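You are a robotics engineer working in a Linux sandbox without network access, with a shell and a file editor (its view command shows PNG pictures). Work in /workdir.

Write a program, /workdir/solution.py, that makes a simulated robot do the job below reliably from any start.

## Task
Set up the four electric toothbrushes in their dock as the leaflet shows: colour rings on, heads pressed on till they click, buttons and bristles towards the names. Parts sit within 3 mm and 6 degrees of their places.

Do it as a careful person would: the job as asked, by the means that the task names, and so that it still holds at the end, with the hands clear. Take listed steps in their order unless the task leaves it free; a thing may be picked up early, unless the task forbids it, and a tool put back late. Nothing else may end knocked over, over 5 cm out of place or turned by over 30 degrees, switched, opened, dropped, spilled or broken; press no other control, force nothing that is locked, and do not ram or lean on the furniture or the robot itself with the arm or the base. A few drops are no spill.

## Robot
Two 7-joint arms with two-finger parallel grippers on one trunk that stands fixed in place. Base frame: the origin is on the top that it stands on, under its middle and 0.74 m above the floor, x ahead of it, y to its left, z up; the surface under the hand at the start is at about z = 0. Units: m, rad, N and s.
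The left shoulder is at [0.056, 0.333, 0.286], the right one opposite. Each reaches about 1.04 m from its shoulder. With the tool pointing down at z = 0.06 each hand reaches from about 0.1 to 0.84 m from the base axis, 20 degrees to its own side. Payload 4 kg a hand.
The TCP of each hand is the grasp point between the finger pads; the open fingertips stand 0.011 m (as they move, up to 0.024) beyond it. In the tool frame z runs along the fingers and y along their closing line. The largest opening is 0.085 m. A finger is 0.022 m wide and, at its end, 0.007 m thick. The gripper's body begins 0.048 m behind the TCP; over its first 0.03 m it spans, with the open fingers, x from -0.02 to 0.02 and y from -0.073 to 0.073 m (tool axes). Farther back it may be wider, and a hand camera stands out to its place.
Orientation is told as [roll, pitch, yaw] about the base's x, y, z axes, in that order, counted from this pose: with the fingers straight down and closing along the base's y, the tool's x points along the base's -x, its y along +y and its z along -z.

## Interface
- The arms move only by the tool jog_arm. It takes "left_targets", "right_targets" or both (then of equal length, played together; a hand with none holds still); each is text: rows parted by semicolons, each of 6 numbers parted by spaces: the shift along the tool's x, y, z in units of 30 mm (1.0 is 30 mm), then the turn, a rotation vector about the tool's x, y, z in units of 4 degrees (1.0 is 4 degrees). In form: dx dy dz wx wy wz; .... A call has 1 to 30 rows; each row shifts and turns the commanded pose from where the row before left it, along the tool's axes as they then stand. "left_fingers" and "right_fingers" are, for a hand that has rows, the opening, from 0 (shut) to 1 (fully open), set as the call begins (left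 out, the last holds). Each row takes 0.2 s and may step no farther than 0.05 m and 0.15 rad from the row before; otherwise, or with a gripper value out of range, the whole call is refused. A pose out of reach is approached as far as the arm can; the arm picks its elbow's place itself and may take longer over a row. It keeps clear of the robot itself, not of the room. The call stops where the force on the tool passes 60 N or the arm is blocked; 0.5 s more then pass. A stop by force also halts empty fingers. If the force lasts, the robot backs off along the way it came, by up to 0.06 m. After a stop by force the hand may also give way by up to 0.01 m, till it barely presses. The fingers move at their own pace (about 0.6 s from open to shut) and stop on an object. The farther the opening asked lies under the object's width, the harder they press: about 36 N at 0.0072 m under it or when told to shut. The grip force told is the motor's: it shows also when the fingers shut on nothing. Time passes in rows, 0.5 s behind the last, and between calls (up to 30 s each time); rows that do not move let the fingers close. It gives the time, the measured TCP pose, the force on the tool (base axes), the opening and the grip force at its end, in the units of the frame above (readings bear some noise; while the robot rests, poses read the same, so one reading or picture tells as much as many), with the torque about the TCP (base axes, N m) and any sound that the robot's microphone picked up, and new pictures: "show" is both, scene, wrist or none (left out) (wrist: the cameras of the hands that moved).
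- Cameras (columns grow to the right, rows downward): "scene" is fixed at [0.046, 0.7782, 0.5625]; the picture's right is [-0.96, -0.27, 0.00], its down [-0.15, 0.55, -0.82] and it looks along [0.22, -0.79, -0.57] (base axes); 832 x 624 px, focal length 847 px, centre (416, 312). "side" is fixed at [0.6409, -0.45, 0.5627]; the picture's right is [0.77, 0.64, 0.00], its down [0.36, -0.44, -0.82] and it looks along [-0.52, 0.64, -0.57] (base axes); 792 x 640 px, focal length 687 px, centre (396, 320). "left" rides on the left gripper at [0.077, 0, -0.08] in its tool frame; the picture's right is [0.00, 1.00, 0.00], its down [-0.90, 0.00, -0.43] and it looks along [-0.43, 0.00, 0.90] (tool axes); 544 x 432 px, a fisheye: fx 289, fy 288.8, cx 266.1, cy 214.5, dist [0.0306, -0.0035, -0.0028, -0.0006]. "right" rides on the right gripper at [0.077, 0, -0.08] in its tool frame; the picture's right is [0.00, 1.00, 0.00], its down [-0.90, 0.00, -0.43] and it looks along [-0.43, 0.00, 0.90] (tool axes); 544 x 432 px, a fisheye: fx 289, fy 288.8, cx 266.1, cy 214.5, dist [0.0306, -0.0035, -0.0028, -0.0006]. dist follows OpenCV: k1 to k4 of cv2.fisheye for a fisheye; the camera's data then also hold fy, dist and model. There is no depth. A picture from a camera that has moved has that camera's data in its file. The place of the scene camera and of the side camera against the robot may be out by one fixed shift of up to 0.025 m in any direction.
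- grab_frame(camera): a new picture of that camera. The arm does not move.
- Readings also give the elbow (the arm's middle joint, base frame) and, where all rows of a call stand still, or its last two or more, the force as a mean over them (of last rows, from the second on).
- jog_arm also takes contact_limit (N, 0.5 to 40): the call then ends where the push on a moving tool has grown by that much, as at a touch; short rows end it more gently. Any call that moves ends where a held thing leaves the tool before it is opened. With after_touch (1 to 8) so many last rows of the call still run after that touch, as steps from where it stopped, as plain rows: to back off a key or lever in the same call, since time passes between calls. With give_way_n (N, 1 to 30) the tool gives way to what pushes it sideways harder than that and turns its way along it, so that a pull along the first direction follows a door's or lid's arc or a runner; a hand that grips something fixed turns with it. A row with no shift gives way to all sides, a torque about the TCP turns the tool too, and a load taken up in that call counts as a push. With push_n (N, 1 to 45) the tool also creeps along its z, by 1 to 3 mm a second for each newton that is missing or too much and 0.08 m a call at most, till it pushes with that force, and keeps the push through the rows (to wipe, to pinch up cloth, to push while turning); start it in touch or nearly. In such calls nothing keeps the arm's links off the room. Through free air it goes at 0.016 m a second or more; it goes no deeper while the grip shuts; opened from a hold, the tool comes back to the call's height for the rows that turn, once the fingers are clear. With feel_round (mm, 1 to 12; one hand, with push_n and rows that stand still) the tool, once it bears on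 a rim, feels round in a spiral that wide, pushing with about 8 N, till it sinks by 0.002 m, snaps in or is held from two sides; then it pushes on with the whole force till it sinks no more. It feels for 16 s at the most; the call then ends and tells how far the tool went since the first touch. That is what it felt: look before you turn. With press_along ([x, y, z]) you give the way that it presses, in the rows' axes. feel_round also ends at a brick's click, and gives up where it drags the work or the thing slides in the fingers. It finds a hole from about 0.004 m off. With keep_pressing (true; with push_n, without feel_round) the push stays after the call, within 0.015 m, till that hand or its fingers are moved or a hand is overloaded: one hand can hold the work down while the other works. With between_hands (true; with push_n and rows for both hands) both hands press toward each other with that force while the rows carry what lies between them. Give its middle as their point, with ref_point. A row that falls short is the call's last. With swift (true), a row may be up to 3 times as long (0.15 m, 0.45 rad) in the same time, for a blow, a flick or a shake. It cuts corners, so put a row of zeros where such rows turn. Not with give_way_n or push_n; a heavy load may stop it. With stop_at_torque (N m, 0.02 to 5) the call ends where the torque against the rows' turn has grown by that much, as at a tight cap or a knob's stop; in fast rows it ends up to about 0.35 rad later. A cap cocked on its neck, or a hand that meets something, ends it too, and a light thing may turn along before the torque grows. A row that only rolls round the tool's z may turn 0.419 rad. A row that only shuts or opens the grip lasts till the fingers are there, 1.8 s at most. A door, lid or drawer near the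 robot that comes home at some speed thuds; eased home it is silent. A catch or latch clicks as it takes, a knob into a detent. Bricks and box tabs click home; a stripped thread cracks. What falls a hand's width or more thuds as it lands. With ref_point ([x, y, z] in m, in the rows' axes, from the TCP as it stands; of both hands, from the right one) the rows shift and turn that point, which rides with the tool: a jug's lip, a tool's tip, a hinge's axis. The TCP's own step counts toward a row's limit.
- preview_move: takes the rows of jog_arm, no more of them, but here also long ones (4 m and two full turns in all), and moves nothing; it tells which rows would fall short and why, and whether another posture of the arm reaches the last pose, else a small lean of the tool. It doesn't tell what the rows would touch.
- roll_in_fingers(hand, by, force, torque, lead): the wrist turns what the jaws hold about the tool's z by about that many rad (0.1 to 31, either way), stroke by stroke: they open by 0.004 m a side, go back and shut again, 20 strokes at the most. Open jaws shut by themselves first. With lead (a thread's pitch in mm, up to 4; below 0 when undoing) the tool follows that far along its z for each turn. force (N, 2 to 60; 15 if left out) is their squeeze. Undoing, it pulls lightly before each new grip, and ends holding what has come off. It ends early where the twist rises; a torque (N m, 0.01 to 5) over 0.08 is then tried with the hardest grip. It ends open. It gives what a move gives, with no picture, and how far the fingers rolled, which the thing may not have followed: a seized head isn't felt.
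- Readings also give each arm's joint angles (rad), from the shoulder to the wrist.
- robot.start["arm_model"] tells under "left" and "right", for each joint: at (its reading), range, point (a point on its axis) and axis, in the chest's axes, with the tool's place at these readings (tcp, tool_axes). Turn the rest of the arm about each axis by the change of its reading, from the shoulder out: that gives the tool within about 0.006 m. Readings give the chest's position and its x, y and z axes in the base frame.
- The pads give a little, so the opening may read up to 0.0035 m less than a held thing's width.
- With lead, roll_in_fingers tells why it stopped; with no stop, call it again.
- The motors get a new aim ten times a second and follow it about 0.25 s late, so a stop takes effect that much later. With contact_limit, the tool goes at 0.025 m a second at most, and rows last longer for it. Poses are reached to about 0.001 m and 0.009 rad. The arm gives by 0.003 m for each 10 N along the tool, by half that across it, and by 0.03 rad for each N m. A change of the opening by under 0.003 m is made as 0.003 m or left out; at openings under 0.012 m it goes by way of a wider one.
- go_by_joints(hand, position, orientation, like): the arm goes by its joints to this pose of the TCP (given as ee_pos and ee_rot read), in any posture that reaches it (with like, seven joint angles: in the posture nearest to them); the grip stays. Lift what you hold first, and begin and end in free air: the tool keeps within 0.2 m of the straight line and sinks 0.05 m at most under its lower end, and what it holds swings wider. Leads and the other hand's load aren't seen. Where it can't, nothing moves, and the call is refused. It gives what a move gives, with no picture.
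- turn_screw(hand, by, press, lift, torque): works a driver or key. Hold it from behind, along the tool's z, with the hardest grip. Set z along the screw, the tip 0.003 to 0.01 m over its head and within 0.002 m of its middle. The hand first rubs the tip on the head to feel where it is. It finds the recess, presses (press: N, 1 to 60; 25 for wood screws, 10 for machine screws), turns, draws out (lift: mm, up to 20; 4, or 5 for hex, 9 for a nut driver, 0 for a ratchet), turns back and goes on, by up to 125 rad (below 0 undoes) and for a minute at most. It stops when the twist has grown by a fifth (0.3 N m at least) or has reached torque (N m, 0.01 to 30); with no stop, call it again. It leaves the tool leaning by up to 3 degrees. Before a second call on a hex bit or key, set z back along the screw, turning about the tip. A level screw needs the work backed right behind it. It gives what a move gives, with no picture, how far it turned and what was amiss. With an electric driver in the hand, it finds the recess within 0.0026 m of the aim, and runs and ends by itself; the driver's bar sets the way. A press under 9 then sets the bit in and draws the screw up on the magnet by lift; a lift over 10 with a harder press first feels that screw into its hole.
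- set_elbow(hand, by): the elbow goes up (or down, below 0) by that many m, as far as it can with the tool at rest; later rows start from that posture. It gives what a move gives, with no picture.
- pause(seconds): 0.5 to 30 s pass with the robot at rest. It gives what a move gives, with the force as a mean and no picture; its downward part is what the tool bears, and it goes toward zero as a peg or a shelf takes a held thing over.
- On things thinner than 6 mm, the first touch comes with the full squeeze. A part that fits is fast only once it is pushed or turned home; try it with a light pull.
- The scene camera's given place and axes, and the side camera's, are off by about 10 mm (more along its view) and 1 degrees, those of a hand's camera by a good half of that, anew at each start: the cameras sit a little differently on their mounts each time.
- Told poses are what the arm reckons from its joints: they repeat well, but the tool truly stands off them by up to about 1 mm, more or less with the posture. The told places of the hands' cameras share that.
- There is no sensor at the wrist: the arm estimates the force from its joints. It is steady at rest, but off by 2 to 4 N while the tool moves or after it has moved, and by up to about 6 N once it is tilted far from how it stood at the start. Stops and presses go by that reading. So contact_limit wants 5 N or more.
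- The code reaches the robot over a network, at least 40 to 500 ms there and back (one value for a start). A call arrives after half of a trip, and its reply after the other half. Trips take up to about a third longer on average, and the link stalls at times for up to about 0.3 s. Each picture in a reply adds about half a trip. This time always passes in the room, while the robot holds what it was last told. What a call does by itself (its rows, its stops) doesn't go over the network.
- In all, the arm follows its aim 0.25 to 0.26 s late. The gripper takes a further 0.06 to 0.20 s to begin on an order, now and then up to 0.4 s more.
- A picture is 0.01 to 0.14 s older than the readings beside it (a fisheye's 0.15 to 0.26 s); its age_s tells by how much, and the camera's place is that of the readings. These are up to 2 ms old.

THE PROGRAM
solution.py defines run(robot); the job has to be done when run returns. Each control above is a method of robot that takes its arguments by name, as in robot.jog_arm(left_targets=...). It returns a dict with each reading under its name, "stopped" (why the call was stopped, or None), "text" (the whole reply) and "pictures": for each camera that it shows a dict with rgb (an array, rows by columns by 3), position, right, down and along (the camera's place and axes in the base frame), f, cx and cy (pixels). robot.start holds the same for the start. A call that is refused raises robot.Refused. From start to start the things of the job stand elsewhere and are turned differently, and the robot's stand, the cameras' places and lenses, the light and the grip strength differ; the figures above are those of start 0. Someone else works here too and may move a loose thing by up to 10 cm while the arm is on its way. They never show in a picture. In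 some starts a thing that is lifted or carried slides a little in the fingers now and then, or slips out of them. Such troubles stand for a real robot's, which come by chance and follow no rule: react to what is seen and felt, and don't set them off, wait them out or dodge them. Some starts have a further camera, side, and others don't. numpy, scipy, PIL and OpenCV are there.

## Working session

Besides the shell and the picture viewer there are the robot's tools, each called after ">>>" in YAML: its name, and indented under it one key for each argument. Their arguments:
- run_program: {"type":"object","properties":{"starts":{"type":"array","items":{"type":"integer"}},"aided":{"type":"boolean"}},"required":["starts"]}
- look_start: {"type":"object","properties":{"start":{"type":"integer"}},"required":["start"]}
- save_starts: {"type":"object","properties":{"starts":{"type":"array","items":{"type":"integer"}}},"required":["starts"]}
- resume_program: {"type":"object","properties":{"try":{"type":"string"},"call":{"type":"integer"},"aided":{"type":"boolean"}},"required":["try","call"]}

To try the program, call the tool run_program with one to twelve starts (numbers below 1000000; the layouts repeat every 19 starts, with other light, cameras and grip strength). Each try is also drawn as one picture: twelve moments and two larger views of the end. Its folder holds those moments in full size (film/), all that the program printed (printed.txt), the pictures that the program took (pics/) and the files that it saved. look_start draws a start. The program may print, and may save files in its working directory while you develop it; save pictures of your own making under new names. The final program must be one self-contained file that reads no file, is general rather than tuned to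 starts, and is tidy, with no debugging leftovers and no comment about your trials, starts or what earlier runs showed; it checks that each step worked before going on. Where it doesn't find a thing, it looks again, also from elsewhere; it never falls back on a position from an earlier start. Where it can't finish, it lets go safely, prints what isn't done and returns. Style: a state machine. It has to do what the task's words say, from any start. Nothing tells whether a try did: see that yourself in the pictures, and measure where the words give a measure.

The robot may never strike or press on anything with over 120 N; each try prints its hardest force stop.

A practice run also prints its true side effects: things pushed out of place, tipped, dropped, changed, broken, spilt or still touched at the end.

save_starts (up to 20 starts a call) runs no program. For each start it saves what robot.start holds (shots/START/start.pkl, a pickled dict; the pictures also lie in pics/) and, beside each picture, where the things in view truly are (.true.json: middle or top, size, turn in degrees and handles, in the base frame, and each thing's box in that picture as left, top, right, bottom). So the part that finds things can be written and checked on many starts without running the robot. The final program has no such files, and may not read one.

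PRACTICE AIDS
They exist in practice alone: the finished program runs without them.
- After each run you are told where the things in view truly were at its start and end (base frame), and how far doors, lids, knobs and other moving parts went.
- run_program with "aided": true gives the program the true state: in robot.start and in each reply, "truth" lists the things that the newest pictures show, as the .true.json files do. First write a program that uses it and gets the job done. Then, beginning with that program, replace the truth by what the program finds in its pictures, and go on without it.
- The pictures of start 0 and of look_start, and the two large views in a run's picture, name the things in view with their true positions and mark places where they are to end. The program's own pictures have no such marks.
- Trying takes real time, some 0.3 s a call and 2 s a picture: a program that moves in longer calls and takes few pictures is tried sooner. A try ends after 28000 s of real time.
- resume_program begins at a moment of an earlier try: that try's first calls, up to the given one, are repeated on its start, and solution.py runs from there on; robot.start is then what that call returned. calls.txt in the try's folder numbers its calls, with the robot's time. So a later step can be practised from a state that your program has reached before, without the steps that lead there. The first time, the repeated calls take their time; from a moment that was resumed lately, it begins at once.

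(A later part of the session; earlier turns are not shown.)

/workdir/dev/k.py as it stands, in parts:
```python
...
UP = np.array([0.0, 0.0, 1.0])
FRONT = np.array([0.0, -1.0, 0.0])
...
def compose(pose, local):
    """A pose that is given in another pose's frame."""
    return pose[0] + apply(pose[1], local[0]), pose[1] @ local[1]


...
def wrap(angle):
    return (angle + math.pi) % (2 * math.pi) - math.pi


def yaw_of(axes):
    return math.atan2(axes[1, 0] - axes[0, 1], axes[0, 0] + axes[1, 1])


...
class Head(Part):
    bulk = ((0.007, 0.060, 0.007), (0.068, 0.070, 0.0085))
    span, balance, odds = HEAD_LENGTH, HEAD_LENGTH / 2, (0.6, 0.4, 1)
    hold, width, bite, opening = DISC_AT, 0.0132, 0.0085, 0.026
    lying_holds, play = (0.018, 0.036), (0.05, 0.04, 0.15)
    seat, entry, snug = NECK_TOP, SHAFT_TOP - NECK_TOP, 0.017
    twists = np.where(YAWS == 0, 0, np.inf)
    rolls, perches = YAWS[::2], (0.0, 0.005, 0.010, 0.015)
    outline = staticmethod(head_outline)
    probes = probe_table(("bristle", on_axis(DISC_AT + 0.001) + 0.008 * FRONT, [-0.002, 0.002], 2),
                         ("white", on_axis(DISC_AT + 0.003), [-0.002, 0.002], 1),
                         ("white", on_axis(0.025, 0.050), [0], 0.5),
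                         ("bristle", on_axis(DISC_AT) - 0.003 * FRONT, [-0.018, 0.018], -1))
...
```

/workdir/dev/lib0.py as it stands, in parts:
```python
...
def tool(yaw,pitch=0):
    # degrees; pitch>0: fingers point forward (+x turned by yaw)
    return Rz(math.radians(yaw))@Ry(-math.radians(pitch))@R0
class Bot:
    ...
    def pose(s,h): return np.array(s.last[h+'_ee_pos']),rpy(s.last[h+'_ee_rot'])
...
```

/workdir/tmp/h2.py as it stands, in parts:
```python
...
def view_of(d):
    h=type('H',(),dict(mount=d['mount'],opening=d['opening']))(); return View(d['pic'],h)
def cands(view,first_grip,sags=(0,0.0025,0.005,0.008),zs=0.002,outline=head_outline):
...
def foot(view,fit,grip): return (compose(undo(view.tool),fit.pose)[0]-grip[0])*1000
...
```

```bash
cd /workdir/tmp; cat h1.py; echo ----; cat h2.py; ls -la *.pkl
```

```text
import sys; sys.path.insert(0,'/workdir/dev')
from data import *
from k import *
import copy
out=[]
for run in '028_start77 028_start78 028_start79 028_start80 028_start81 029_start100 029_start96 032_start82 032_start83 032_start86 035_start127 046_start154'.split():
    S=snaps(run); ns={n for n,st in S.items() if st['held'] is not None and st['held']>=8 and st['parts'][st['held']]['pose'][1][2,2]>0.95}
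    if not ns: continue
    H,V=load(run,only=ns)
    for v in V:
        if v.n in ns and v.hand.side and 0.012<v.opening<0.015:
            w=copy.copy(v); w.hand=type('H',(),{})(); m=v.st['mount'][v.hand.side]
            fg=v.st['first_grip']; pose=compose(v.tool,fg)
            T=[t for t in v.truth or [] if t['name']=='fresh brush head']
            t=min(T,key=lambda t:length(np.array(t['centre'])-pose[0]-0.0385*UP)) if T else None
            out.append(dict(run=run,n=v.n,state=v.st['state'],pic=v.reply['pictures'][v.hand.side],mount=m,opening=v.opening,first_grip=fg,truth=t))
    print(run,len(out))
pickle.dump(out,open('h1.pkl','wb'))
----
import sys; sys.path.insert(0,'/workdir/dev')
from data import *
from k import *
np.set_printoptions(precision=1,suppress=True,linewidth=220)
D=pickle.load(open('h1.pkl','rb'))
def view_of(d):
    h=type('H',(),dict(mount=d['mount'],opening=d['opening']))(); return View(d['pic'],h)
def cands(view,first_grip,sags=(0,0.0025,0.005,0.008),zs=0.002,outline=head_outline):
    part=Head(0); play=part.play
    position,axes=compose(view.tool,first_grip); pads=view.tool[0]+(FINGERTIP-part.bite)*view.tool[1][:,2]
    ahead=unit(np.cross(view.tool[1][:,1],axes[:,2])); frame=np.stack([ahead,np.cross(axes[:,2],ahead),axes[:,2]],-1)
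    spread=(0.0003,0.001,zs,*(np.array(play)/2+1e-4))
    swings=[times*angle*axis for angle,axis in zip(play[:2],frame.T) if angle>0.02 for times in (1,-1,2,-2)]
    out=[]
    for s in sags:
        for swing in [0*UP]+swings:
            pose=pads+turn(swing)@(position-s*axes[:,2]-pads),turn(swing)@axes
            fit=Fit(outline,pose,[view],spread,3,None,frame,pads); out.append((s,length(swing),fit))
    return out
def foot(view,fit,grip): return (compose(undo(view.tool),fit.pose)[0]-grip[0])*1000
if __name__=='__main__':
    ims=[]
    for d in D:
        v=view_of(d); C=cands(v,d['first_grip'])
        b=max(C,key=lambda c:c[2].strength*(c[2].support>0.3)/(1+20*c[0]+2*c[1])); z=C[0]
        f=foot(v,b[2],d['first_grip'])
        if length(f)>2 or abs(f[0])>1:
            pose=compose(v.tool,d['first_grip']); t=d['truth']; mid=pose[0]+pose[1]@(0.0385*UP+0.002*FRONT)
            print(d['run'],d['n'],d['state'],'best',b[0],round(b[1],2),f,f'{b[2].strength:.0f}/{b[2].support:.2f}','zero',foot(v,z[2],d['first_grip']),f'{z[2].strength:.0f}/{z[2].support:.2f}','true-nominal',t and ((t['centre']-mid)@v.tool[1]*1000),t and t['tilt'])
            if len(ims)<12: ims+= [overlay(v,c[2].edges,box=(232,195,302,345),z=3) for c in (z,b)]
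    cv2.imwrite('v1.png',np.vstack([np.hstack(ims[:6]),np.hstack(ims[6:12])]))
-rw-r--r-- 1 agent agent    46625 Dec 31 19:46 R.pkl
-rw-r--r-- 1 agent agent  4372865 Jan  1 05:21 ep_013_start1.pkl
-rw-r--r-- 1 agent agent  2236202 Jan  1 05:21 ep_013_start2.pkl
-rw-r--r-- 1 agent agent  6505616 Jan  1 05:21 ep_014_start40.pkl
-rw-r--r-- 1 agent agent  4372890 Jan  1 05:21 ep_014_start41.pkl
-rw-r--r-- 1 agent agent  5791421 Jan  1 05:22 ep_014_start42.pkl
-rw-r--r-- 1 agent agent  1528066 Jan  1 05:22 ep_014_start43.pkl
-rw-r--r-- 1 agent agent 24269594 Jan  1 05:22 ep_014_start47.pkl
-rw-r--r-- 1 agent agent  7215023 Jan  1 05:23 ep_015_start45.pkl
-rw-r--r-- 1 agent agent 14323998 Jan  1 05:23 ep_016_start45.pkl
-rw-r--r-- 1 agent agent  7214910 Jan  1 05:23 ep_016_start51.pkl
-rw-r--r-- 1 agent agent  3665148 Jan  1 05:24 ep_016_start53.pkl
-rw-r--r-- 1 agent agent 10770197 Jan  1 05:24 ep_016_start54.pkl
-rw-r--r-- 1 agent agent  4374107 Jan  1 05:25 ep_016_start56.pkl
-rw-r--r-- 1 agent agent 10060064 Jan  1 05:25 ep_016_start60.pkl
-rw-r--r-- 1 agent agent 11479297 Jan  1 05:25 ep_016_start62.pkl
-rw-r--r-- 1 agent agent 15029891 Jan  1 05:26 ep_017_start64.pkl
-rw-r--r-- 1 agent agent 17161679 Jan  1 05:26 ep_017_start65.pkl
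-rw-r--r-- 1 agent agent 15029705 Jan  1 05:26 ep_017_start66.pkl
-rw-r--r-- 1 agent agent 15029750 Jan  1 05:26 ep_017_start67.pkl
-rw-r--r-- 1 agent agent 17161535 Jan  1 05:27 ep_017_start68.pkl
-rw-r--r-- 1 agent agent 15029541 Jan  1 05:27 ep_017_start69.pkl
-rw-r--r-- 1 agent agent 29284549 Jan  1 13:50 ep_020_start65.pkl
-rw-r--r-- 1 agent agent 98155780 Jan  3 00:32 h1.pkl
-rw-r--r-- 1 agent agent  4006075 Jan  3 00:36 h4.pkl
-rw-r--r-- 1 agent agent   512871 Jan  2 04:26 held.pkl
-rw-r--r-- 1 agent agent 26907402 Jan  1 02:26 held_014_start40.pkl
-rw-r--r-- 1 agent agent  7788555 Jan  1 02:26 held_014_start41.pkl
-rw-r--r-- 1 agent agent 32571191 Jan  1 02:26 held_014_start42.pkl
-rw-r--r-- 1 agent agent 33990685 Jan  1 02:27 held_014_start47.pkl
-rw-r--r-- 1 agent agent  7789172 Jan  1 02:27 held_015_start45.pkl
-rw-r--r-- 1 agent agent 25492382 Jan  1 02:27 held_015_start46.pkl
-rw-r--r-- 1 agent agent 25492781 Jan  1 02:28 held_015_start48.pkl
-rw-r--r-- 1 agent agent 25492635 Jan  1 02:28 held_015_start49.pkl
-rw-r--r-- 1 agent agent 29739975 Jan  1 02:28 held_015_start50.pkl
-rw-r--r-- 1 agent agent 10622376 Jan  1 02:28 held_015_start51.pkl
-rw-r--r-- 1 agent agent 29740060 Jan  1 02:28 held_015_start52.pkl
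-rw-r--r-- 1 agent agent 17115487 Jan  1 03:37 ins_015_start46.pkl
-rw-r--r-- 1 agent agent 17115710 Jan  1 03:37 ins_015_start48.pkl
-rw-r--r-- 1 agent agent 17829086 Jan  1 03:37 ins_015_start49.pkl
-rw-r--r-- 1 agent agent 19967619 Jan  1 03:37 ins_015_start50.pkl
-rw-r--r-- 1 agent agent 19967628 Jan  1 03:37 ins_015_start52.pkl
-rw-r--r-- 1 agent agent 18540966 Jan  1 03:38 ins_016_start45.pkl
-rw-r--r-- 1 agent agent 21395497 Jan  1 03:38 ins_016_start51.pkl
-rw-r--r-- 1 agent agent 17115569 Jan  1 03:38 ins_016_start53.pkl
-rw-r--r-- 1 agent agent 18542522 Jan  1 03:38 ins_016_start54.pkl
-rw-r--r-- 1 agent agent 19966861 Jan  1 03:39 ins_016_start55.pkl
-rw-r--r-- 1 agent agent 17113859 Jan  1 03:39 ins_016_start61.pkl
-rw-r--r-- 1 agent agent 29239673 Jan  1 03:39 ins_016_start62.pkl
-rw-r--r-- 1 agent agent 17115559 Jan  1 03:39 ins_016_start63.pkl
-rw-r--r-- 1 agent agent    10618 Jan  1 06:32 loc.pkl
-rw-r--r-- 1 agent agent      491 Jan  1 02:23 mount_014_start40.pkl
-rw-r--r-- 1 agent agent      491 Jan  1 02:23 mount_014_start41.pkl
-rw-r--r-- 1 agent agent      491 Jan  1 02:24 mount_014_start42.pkl
-rw-r--r-- 1 agent agent      491 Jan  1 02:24 mount_014_start43.pkl
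-rw-r--r-- 1 agent agent      491 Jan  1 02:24 mount_014_start47.pkl
-rw-r--r-- 1 agent agent      491 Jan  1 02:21 mount_015_start44.pkl
-rw-r--r-- 1 agent agent      491 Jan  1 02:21 mount_015_start45.pkl
-rw-r--r-- 1 agent agent      491 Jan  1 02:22 mount_015_start46.pkl
-rw-r--r-- 1 agent agent      491 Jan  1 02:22 mount_015_start48.pkl
-rw-r--r-- 1 agent agent      491 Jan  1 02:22 mount_015_start49.pkl
-rw-r--r-- 1 agent agent      491 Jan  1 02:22 mount_015_start50.pkl
-rw-r--r-- 1 agent agent      491 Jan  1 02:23 mount_015_start51.pkl
-rw-r--r-- 1 agent agent      491 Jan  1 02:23 mount_015_start52.pkl
-rw-r--r-- 1 agent agent     2801 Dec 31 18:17 mounts.pkl
-rw-r--r-- 1 agent agent   208131 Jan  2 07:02 p6.pkl
-rw-r--r-- 1 agent agent   552559 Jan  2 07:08 p7.pkl
-rw-r--r-- 1 agent agent    23570 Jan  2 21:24 q0.pkl
-rw-r--r-- 1 agent agent    13571 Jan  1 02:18 w2_015_start44.pkl
-rw-r--r-- 1 agent agent    53280 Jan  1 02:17 w2_015_start45.pkl
-rw-r--r-- 1 agent agent     6631 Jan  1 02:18 w2_015_start46.pkl
-rw-r--r-- 1 agent agent     7515 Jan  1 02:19 w2_015_start48.pkl
-rw-r--r-- 1 agent agent     9991 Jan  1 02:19 w2_015_start50.pkl
-rw-r--r-- 1 agent agent     7203 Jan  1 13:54 y5_0.pkl
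-rw-r--r-- 1 agent agent     6092 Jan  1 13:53 y5_1.pkl
```

```bash
cd /workdir; cat src/*.py > dev/k.py; cd tmp; export OPENBLAS_NUM_THREADS=1
sed -i "s/046_start154'/046_start154 059_start157 059_start158 059_start159 059_start160 059_start1088'/" h1.py; time python h1.py | tail -1
cat > h6.py <<'E'
from h2 import *
import k
from multiprocessing import Pool
def one(d):
    v=view_of(d); g=d['first_grip']; t=d['truth']
    if not t: return None
    nominal=compose(v.tool,g); ty=np.radians(t['yaw'])
    y=v.tool[1][:,1]; fy=math.atan2(y[1],y[0])
    out=[np.degrees(wrap(ty-yaw_of(nominal[1]))), (np.degrees(ty-fy)+90)%180-90]
    for p in (0.15,0.08,0.04):
        Head.play=(0.05,0.04,p); C=cands(v,g)
        b=max(C,key=lambda c:c[2].strength*(c[2].support>0.3)/(1+20*c[0]+2*c[1]))
        out.append(np.degrees(wrap(yaw_of(b[2].pose[1])-ty)))
    return out+[np.degrees(math.acos(min(1,-v.tool[1][2,2]))),t['tilt']]
if __name__=='__main__':
    with Pool(2) as P: R=P.map(one,D)
    pickle.dump(R,open('h6.pkl','wb'))
    for d,r in zip(D,R):
        if r: print(d['run'],d['n'],d['state'],np.array(r),round(d['opening']*1000,1))
    A=np.array([r for r,d in zip(R,D) if r and d['state']=='INSERT']); print(len(A),A.mean(0),A.std(0),abs(A).max(0))
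E
time python h6.py > h6.txt; tail -1 h6.txt; grep INSERT h6.txt
```

```text
059_start1088 199
131 [-3.3 -0.6  3.2  3.3  3.3  6.8  0.8] [21.7 10.4 21.8 21.7 21.7 13.9  0.9] [178.2  86.4 178.9 178.5 178.5  64.5   6. ]
028_start77 339 INSERT [-1.1 -1.  -0.5  1.1  1.1  0.5  1. ] 13.1
028_start77 341 INSERT [-1.  -0.9  0.4  0.9  0.9  0.5  1. ] 13.1
028_start77 372 INSERT [-1.4 -1.3 -0.6  0.6  1.3  0.8  0. ] 13.1
028_start77 374 INSERT [-1.  -0.9 -0.   0.8  0.9  0.7  0. ] 13.1
028_start77 428 INSERT [ 0.2  0.2 -0.5 -0.2 -0.2  1.1  1. ] 13.1
028_start77 430 INSERT [-0.7 -0.7 -0.2  0.4  0.6  0.9  0. ] 13.1
028_start78 579 INSERT [-8.9 80.8  8.3  8.3  8.7 64.5  1. ] 12.9
028_start78 599 INSERT [-1.4 -1.6 -0.4  1.   1.4  1.3  1. ] 13.3
028_start78 601 INSERT [-0.9 -1.1 -1.3  0.6  0.8  1.3  1. ] 13.3
028_start78 632 INSERT [-1.  -1.2  0.2  0.6  0.9  1.1  1. ] 13.3
028_start78 634 INSERT [-1.  -1.1  0.6  0.9  1.   0.7  0. ] 13.3
028_start78 664 INSERT [ 1.9  1.9 -1.9 -2.1 -1.9  1.4  1. ] 13.3
028_start78 666 INSERT [ 1.5  1.5 -0.8 -1.4 -1.5  1.3  1. ] 13.3
028_start78 691 INSERT [ 0.   0.4 -1.8 -0.3 -0.2  0.1  1. ] 13.3
028_start78 693 INSERT [ 0.1  0.5 -0.4 -0.4 -0.2  0.3  1. ] 13.3
028_start79 500 INSERT [ -0.7 -86.4  -0.8  -0.2   0.4  54.9   0. ] 12.7
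028_start79 522 INSERT [-0.9 -0.7 -3.2  1.   0.9  0.4  1. ] 13.7
028_start79 524 INSERT [-0.7 -0.6 -2.2 -0.   0.6  1.9  2. ] 13.7
028_start79 555 INSERT [-0.2  0.3  1.5  0.8  0.3  0.8  0. ] 13.2
028_start79 557 INSERT [-0.1  0.4  1.4  0.6  0.3  1.4  0. ] 13.2
028_start79 591 INSERT [-0.5 -0.8  3.1  1.1  0.6 60.3  0. ] 13.2
028_start79 593 INSERT [-0.7 -1.   1.9  1.   0.8 60.4  0. ] 13.2
028_start79 617 INSERT [-0.5 -0.6 -1.6  0.3  0.5  0.8  1. ] 13.2
028_start79 619 INSERT [-0.6 -0.6  1.1  0.9  0.7  1.   1. ] 13.2
028_start79 649 INSERT [ 0.7  0.7  0.8 -0.8 -0.5  0.8  1. ] 13.2
028_start79 651 INSERT [-0.1 -0.1  1.2  0.5  0.2  1.   1. ] 13.2
028_start80 511 INSERT [-0.9 -1.  -0.6  0.7  0.8  0.3  1. ] 13.1
028_start80 513 INSERT [-1.2 -1.3  0.4  0.6  0.9  0.4  1. ] 13.1
028_start80 542 INSERT [-1.4 -1.1  0.1  0.7  1.3  0.4  1. ] 13.1
028_start80 544 INSERT [-1.9 -1.6  0.1  0.9  1.8  0.6  0. ] 13.1
028_start80 578 INSERT [ 2.5  2.6 -1.9 -2.7 -2.5 13.8  1. ] 13.1
028_start80 580 INSERT [ 2.   2.1 -0.7 -1.4 -1.9 15.5  0. ] 13.1
028_start80 610 INSERT [-0.  -0.1 -1.1 -0.7 -0.3  0.7  3. ] 13.1
028_start80 612 INSERT [ 0.  -0.1 -2.  -0.8 -0.1  3.6  1. ] 13.1
029_start100 261 INSERT [-0.9 -1.2 -0.3  0.8  0.7 14.9  0. ] 13.1
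029_start100 263 INSERT [-0.9 -1.2  0.5  0.5  0.7 12.6  2. ] 13.1
029_start100 319 INSERT [-178.2    1.   178.9  178.5  178.5   55.1    5. ] 12.8
029_start100 371 INSERT [ 6.5  2.  -0.8 -5.7 -6.3 43.9  0. ] 14.0
029_start100 395 INSERT [ 1.8  1.8 -1.9 -1.5 -1.7 14.8  0. ] 13.1
029_start100 397 INSERT [ 1.3  1.3 -0.9 -0.9 -1.2 15.2  1. ] 13.1
029_start100 449 INSERT [-1.9 -1.8 -0.9  1.4  1.9  1.1  1. ] 13.1
029_start100 451 INSERT [-1.3 -1.2  0.5  1.4  1.4  0.5  1. ] 13.1
029_start100 524 INSERT [-176.9    1.5  176.9  176.7  176.7   43.5    6. ] 12.8
029_start100 586 INSERT [ 0.7  2.6  0.1  0.1 -0.5 54.7  1. ] 14.0
029_start100 614 INSERT [ 0.1 -0.2  0.8  0.3 -0.1  0.7  1. ] 13.1
029_start100 616 INSERT [-0.2 -0.4  1.1  0.3  0.1  0.7  1. ] 13.1
032_start82 219 INSERT [ 1.   1.2 -1.  -0.7 -0.9  0.2  3. ] 13.3
032_start82 221 INSERT [ 0.9  1.1  0.5 -0.3 -0.8  3.1  1. ] 13.3
032_start82 251 INSERT [ 0.8  0.7  0.2 -0.2 -0.5  0.7  1. ] 13.3
032_start82 253 INSERT [ 0.1  0.1  1.4  0.3 -0.   0.3  1. ] 13.3
032_start82 280 INSERT [-1.8 -1.6  4.3  2.   1.9  1.2  1. ] 13.3
032_start82 282 INSERT [-1.5 -1.2  2.4  1.4  1.5  1.2  1. ] 13.3
032_start82 308 INSERT [-0.   0.1  0.4  0.6  0.1  0.8  1. ] 13.3
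032_start82 310 INSERT [-0.2 -0.1  2.1  0.8  0.3  0.9  1. ] 13.3
032_start83 385 INSERT [-1.1 -1.2 -1.4  1.4  1.2 15.2  0. ] 13.3
032_start83 387 INSERT [-1.4 -1.4  2.6  1.9  1.6 15.3  1. ] 13.3
032_start83 413 INSERT [ 1.1  1.1  0.7  0.1 -0.8  0.6  1. ] 13.3
032_start83 415 INSERT [ 0.7  0.7  1.7  0.3 -0.5  0.6  1. ] 13.3
032_start83 445 INSERT [-1.8 -2.2  3.3  2.8  2.   1.3  0. ] 13.3
032_start83 447 INSERT [-1.1 -1.5  2.   1.7  1.4  0.6  1. ] 13.3
032_start83 477 INSERT [-2.3 -2.   3.4  3.   2.6  0.8  0. ] 13.3
032_start83 479 INSERT [-2.  -1.7  2.9  2.4  2.1  0.7  1. ] 13.3
032_start86 238 INSERT [ 1.2  1.1 -1.2 -1.2 -1.2  2.9  1. ] 13.2
032_start86 240 INSERT [ 0.6  0.5  0.  -0.3 -0.6  3.6  1. ] 13.2
032_start86 270 INSERT [ 0.2  0.1 -0.  -0.  -0.1  1.1  0. ] 13.2
032_start86 272 INSERT [-0.3 -0.5  0.7  0.4  0.4  1.5  1. ] 13.2
032_start86 298 INSERT [-2.  -1.8  2.7  2.2  2.1  0.8  4. ] 13.2
032_start86 300 INSERT [-2.1 -1.9  3.3  2.4  2.2  3.7  1. ] 13.2
032_start86 330 INSERT [ 0.   0.2 -0.1 -0.4 -0.   1.1  1. ] 13.2
032_start86 332 INSERT [-0.   0.2 -1.3 -0.7 -0.4  0.9  1. ] 13.2
035_start127 127 INSERT [-0.  -0.3  0.1 -0.1 -0.   0.9  1. ] 13.3
035_start127 129 INSERT [ 0.2 -0.1 -0.1 -0.4 -0.1  1.6  1. ] 13.3
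035_start127 159 INSERT [ 0.3  0.5 -0.1 -0.3 -0.3  1.3  1. ] 13.3
035_start127 161 INSERT [ 0.8  1.  -1.  -0.9 -0.9  0.7  0. ] 13.3
035_start127 192 INSERT [ 0.2  0.3 -1.4 -0.5 -0.3  3.8  1. ] 13.3
035_start127 194 INSERT [ 0.3  0.5 -1.2 -0.5 -0.4  4.4  0. ] 13.3
035_start127 299 INSERT [ 0.6  1.4 -1.1 -0.9 -0.5 47.6  1. ] 12.9
035_start127 321 INSERT [-0.2 -0.3  0.7  0.4  0.2 14.6  1. ] 13.3
035_start127 323 INSERT [-0.7 -0.8  0.8  0.9  0.7 14.2  1. ] 13.3
046_start154 361 INSERT [-0.7 -0.7  0.6  0.5  0.7  0.7  4. ] 13.1
046_start154 363 INSERT [-0.8 -0.8  0.9  0.8  0.8  3.5  1. ] 13.1
046_start154 367 INSERT [-1.3 -1.3  1.2  1.3  1.3  3.7  0. ] 13.1
046_start154 369 INSERT [-1.3 -1.3  3.1  1.9  1.4  3.6  1. ] 13.1
046_start154 391 INSERT [-0.9 -1.1  1.3  0.8  0.9  0.9  1. ] 13.1
046_start154 393 INSERT [-0.9 -1.1 -0.3  0.6  0.8  0.8  0. ] 13.1
046_start154 434 INSERT [-1.4 -1.9  2.6  1.4  1.4  0.8  0. ] 13.1
046_start154 436 INSERT [-1.4 -1.9  2.1  1.6  1.4  1.3  0. ] 13.1
046_start154 465 INSERT [-1.4 -1.6  3.2  1.7  1.5  0.5  0. ] 13.1
046_start154 467 INSERT [-1.4 -1.5  1.   1.1  1.3  0.7  1. ] 13.1
046_start154 530 INSERT [-1.6 -1.7  1.5  1.7  1.6  0.7  1. ] 13.1
046_start154 532 INSERT [-0.8 -0.8  1.5  0.6  0.8  0.5  0. ] 13.1
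059_start157 342 INSERT [-1.5 -1.8  0.8  0.9  1.4 14.8  0. ] 13.3
059_start157 344 INSERT [-1.5 -1.7  1.3  1.3  1.4 17.1  2. ] 13.3
059_start157 373 INSERT [-0.7 -0.7  0.4  0.9  0.7 15.6  1. ] 13.3
059_start157 375 INSERT [-1.2 -1.2 -0.   1.   1.1 16.   1. ] 13.3
059_start157 404 INSERT [-2.8 -2.6  5.1  3.7  2.9  0.6  0. ] 13.3
059_start157 406 INSERT [-2.8 -2.6  4.5  3.4  3.   0.9  0. ] 13.3
059_start157 447 INSERT [-1.7 -2.   2.3  2.1  1.8  0.4  1. ] 13.3
059_start157 449 INSERT [-1.3 -1.6  4.1  2.   1.4  1.2  1. ] 13.3
059_start158 222 INSERT [-1.6 -1.5  1.8  1.7  1.6  1.3  0. ] 13.1
059_start158 224 INSERT [-1.1 -1.   1.   1.3  1.2  1.   0. ] 13.1
059_start158 253 INSERT [-1.5 -1.3  0.3  1.4  1.5  0.5  0. ] 13.1
059_start158 255 INSERT [-1.  -0.8  0.1  0.8  1.   0.5  0. ] 13.1
059_start158 285 INSERT [-1.  -1.2 -0.3  0.8  1.   0.6  1. ] 13.1
059_start158 287 INSERT [-1.5 -1.7  0.4  1.2  1.4  0.8  1. ] 13.1
059_start158 447 INSERT [-0.9 -0.9  1.6  1.5  1.1  1.6  1. ] 13.1
059_start158 449 INSERT [-1.1 -1.  -3.7  1.2  1.2  1.   1. ] 13.1
059_start159 401 INSERT [-0.4 -0.1 -1.   0.2  0.4  0.6  1. ] 13.2
059_start159 403 INSERT [-0.5 -0.2  0.3  0.4  0.5  0.5  1. ] 13.2
059_start159 439 INSERT [-0.4 -0.9  0.7  0.6  0.4  0.8  0. ] 13.2
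059_start159 441 INSERT [-0.2 -0.7  0.7  0.4  0.4  0.6  0. ] 13.2
059_start159 472 INSERT [-1.1 -1.   0.5  0.4  1.   0.7  0. ] 13.2
059_start159 474 INSERT [-0.9 -0.7  2.9  1.7  1.   0.6  1. ] 13.2
059_start159 564 INSERT [-0.9 -0.6 -5.7  0.4  1.   1.5  1. ] 13.2
059_start159 566 INSERT [-1.  -0.7 -5.2  0.7  1.1  0.9  1. ] 13.2
059_start160 255 INSERT [ 0.7  0.7  0.7 -0.1 -0.6  0.5  0. ] 13.2
059_start160 257 INSERT [ 0.4  0.5  0.6  0.  -0.3  0.5  0. ] 13.2
059_start160 283 INSERT [ 0.2  0.3 -0.3 -0.1 -0.3  0.1  1. ] 13.2
059_start160 285 INSERT [ 0.2  0.3  0.3  0.2 -0.1  0.2  1. ] 13.2
059_start160 317 INSERT [-0.1 -0.4  0.8  0.1  0.2  0.5  1. ] 13.2
059_start160 319 INSERT [ 0.2 -0.2  0.   0.1  0.   0.6  0. ] 13.2
059_start160 418 INSERT [-0.9 -0.9 -0.2  0.7  0.8  0.9  0. ] 13.2
059_start160 420 INSERT [-0.5 -0.4  0.3  0.4  0.5  0.6  1. ] 13.2
059_start1088 274 INSERT [-0.4 -0.6 -0.1  0.2  0.4 15.2  0. ] 13.1
059_start1088 276 INSERT [-0.9 -1.1  0.8  0.8  0.9 14.5  0. ] 13.1
059_start1088 301 INSERT [-1.2 -1.2 -0.9  0.8  1.2 15.6  0. ] 13.1
059_start1088 303 INSERT [-1.2 -1.3  2.4  1.5  1.3 15.9  1. ] 13.1
059_start1088 333 INSERT [-1.5 -1.6  2.4  1.6  1.6 14.2  1. ] 13.1
059_start1088 335 INSERT [-1.6 -1.7  1.8  1.5  1.7 15.3  0. ] 13.1
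059_start1088 379 INSERT [-1.4 -1.5  0.4  1.2  1.4  0.7  1. ] 13.1
059_start1088 381 INSERT [-1.8 -1.9  3.8  1.9  1.8  0.5  1. ] 13.1
real	0m17.641s
user	0m16.421s
sys	0m0.572s

real	1m21.135s
user	2m34.219s
sys	0m0.293s
```

```bash
cd /workdir/tmp; export OPENBLAS_NUM_THREADS=1
cat > h7.py <<'E'
from h2 import *
import k
from multiprocessing import Pool
def one(d):
    v=view_of(d); g=d['first_grip']; t=d['truth']
    if not t or not 0.013<d['opening']<0.0138 or d['state']!='INSERT': return None
    out=[]; ty=np.radians(t['yaw'])
    for p in (0.15,0.04):
        Head.play=(0.05,0.04,p); C=cands(v,g)
        b=max(C,key=lambda c:c[2].strength*(c[2].support>0.3)/(1+20*c[0]+2*c[1]))
        pose=b[2].pose; mid=pose[0]+pose[1]@(0.0385*UP+0.002*FRONT)
        out.append([*((mid-t['centre'])@v.tool[1]*1000),np.degrees(wrap(yaw_of(pose[1])-ty)),*foot(v,b[2],g),b[2].strength,b[2].support])
    return out
if __name__=='__main__':
    with Pool(2) as P: R=np.array([r for r in P.map(one,D) if r])
    np.set_printoptions(precision=2)
    print(R.shape); print(R.mean(0)); print(R.std(0)); print(abs(R).max(0))
E
time python h7.py
```

```text
(124, 2, 9)
[[  0.03  -0.19  -0.12   0.49   0.4   -0.44  -0.14 127.04   0.81]
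 [  0.04  -0.18  -0.09   0.63   0.39  -0.41  -0.11 126.31   0.81]]
[[ 0.7   0.57  0.7   1.74  0.48  1.33  0.66 21.32  0.08]
 [ 0.7   0.57  0.85  0.98  0.52  1.39  0.78 21.14  0.08]]
[[  1.86   2.22   4.45   5.67   2.59   5.64   4.54 164.59   0.9 ]
 [  1.87   2.05   4.74   2.96   2.63   5.62   4.5  165.99   0.91]]
real	0m36.467s
user	1m4.579s
sys	0m0.359s
```

```bash
cd /workdir; sed -i 's/lying_holds, play = (0.018, 0.036), (0.05, 0.04, 0.15)/lying_holds, play = (0.018, 0.036), (0.05, 0.04, 0.04)/' src/g_parts.py; grep -n "lying_holds, play" src/g_parts.py; cat src/*.py > solution.py; cp solution.py dev/solution_060.py; cp solution.py dev/k.py; python -c "import solution"; rm -rf __pycache__; awk 'length>120' solution.py | wc -l
```

```text
181:    lying_holds, play = (0.111, 0.058, 0.015), (0.008, 0.035, 0)
266:    lying_holds, play = (RING_HEIGHT / 2,), (0.008, 0.07, 0)
286:    lying_holds, play = (0.018, 0.036), (0.05, 0.04, 0.04)
0
```

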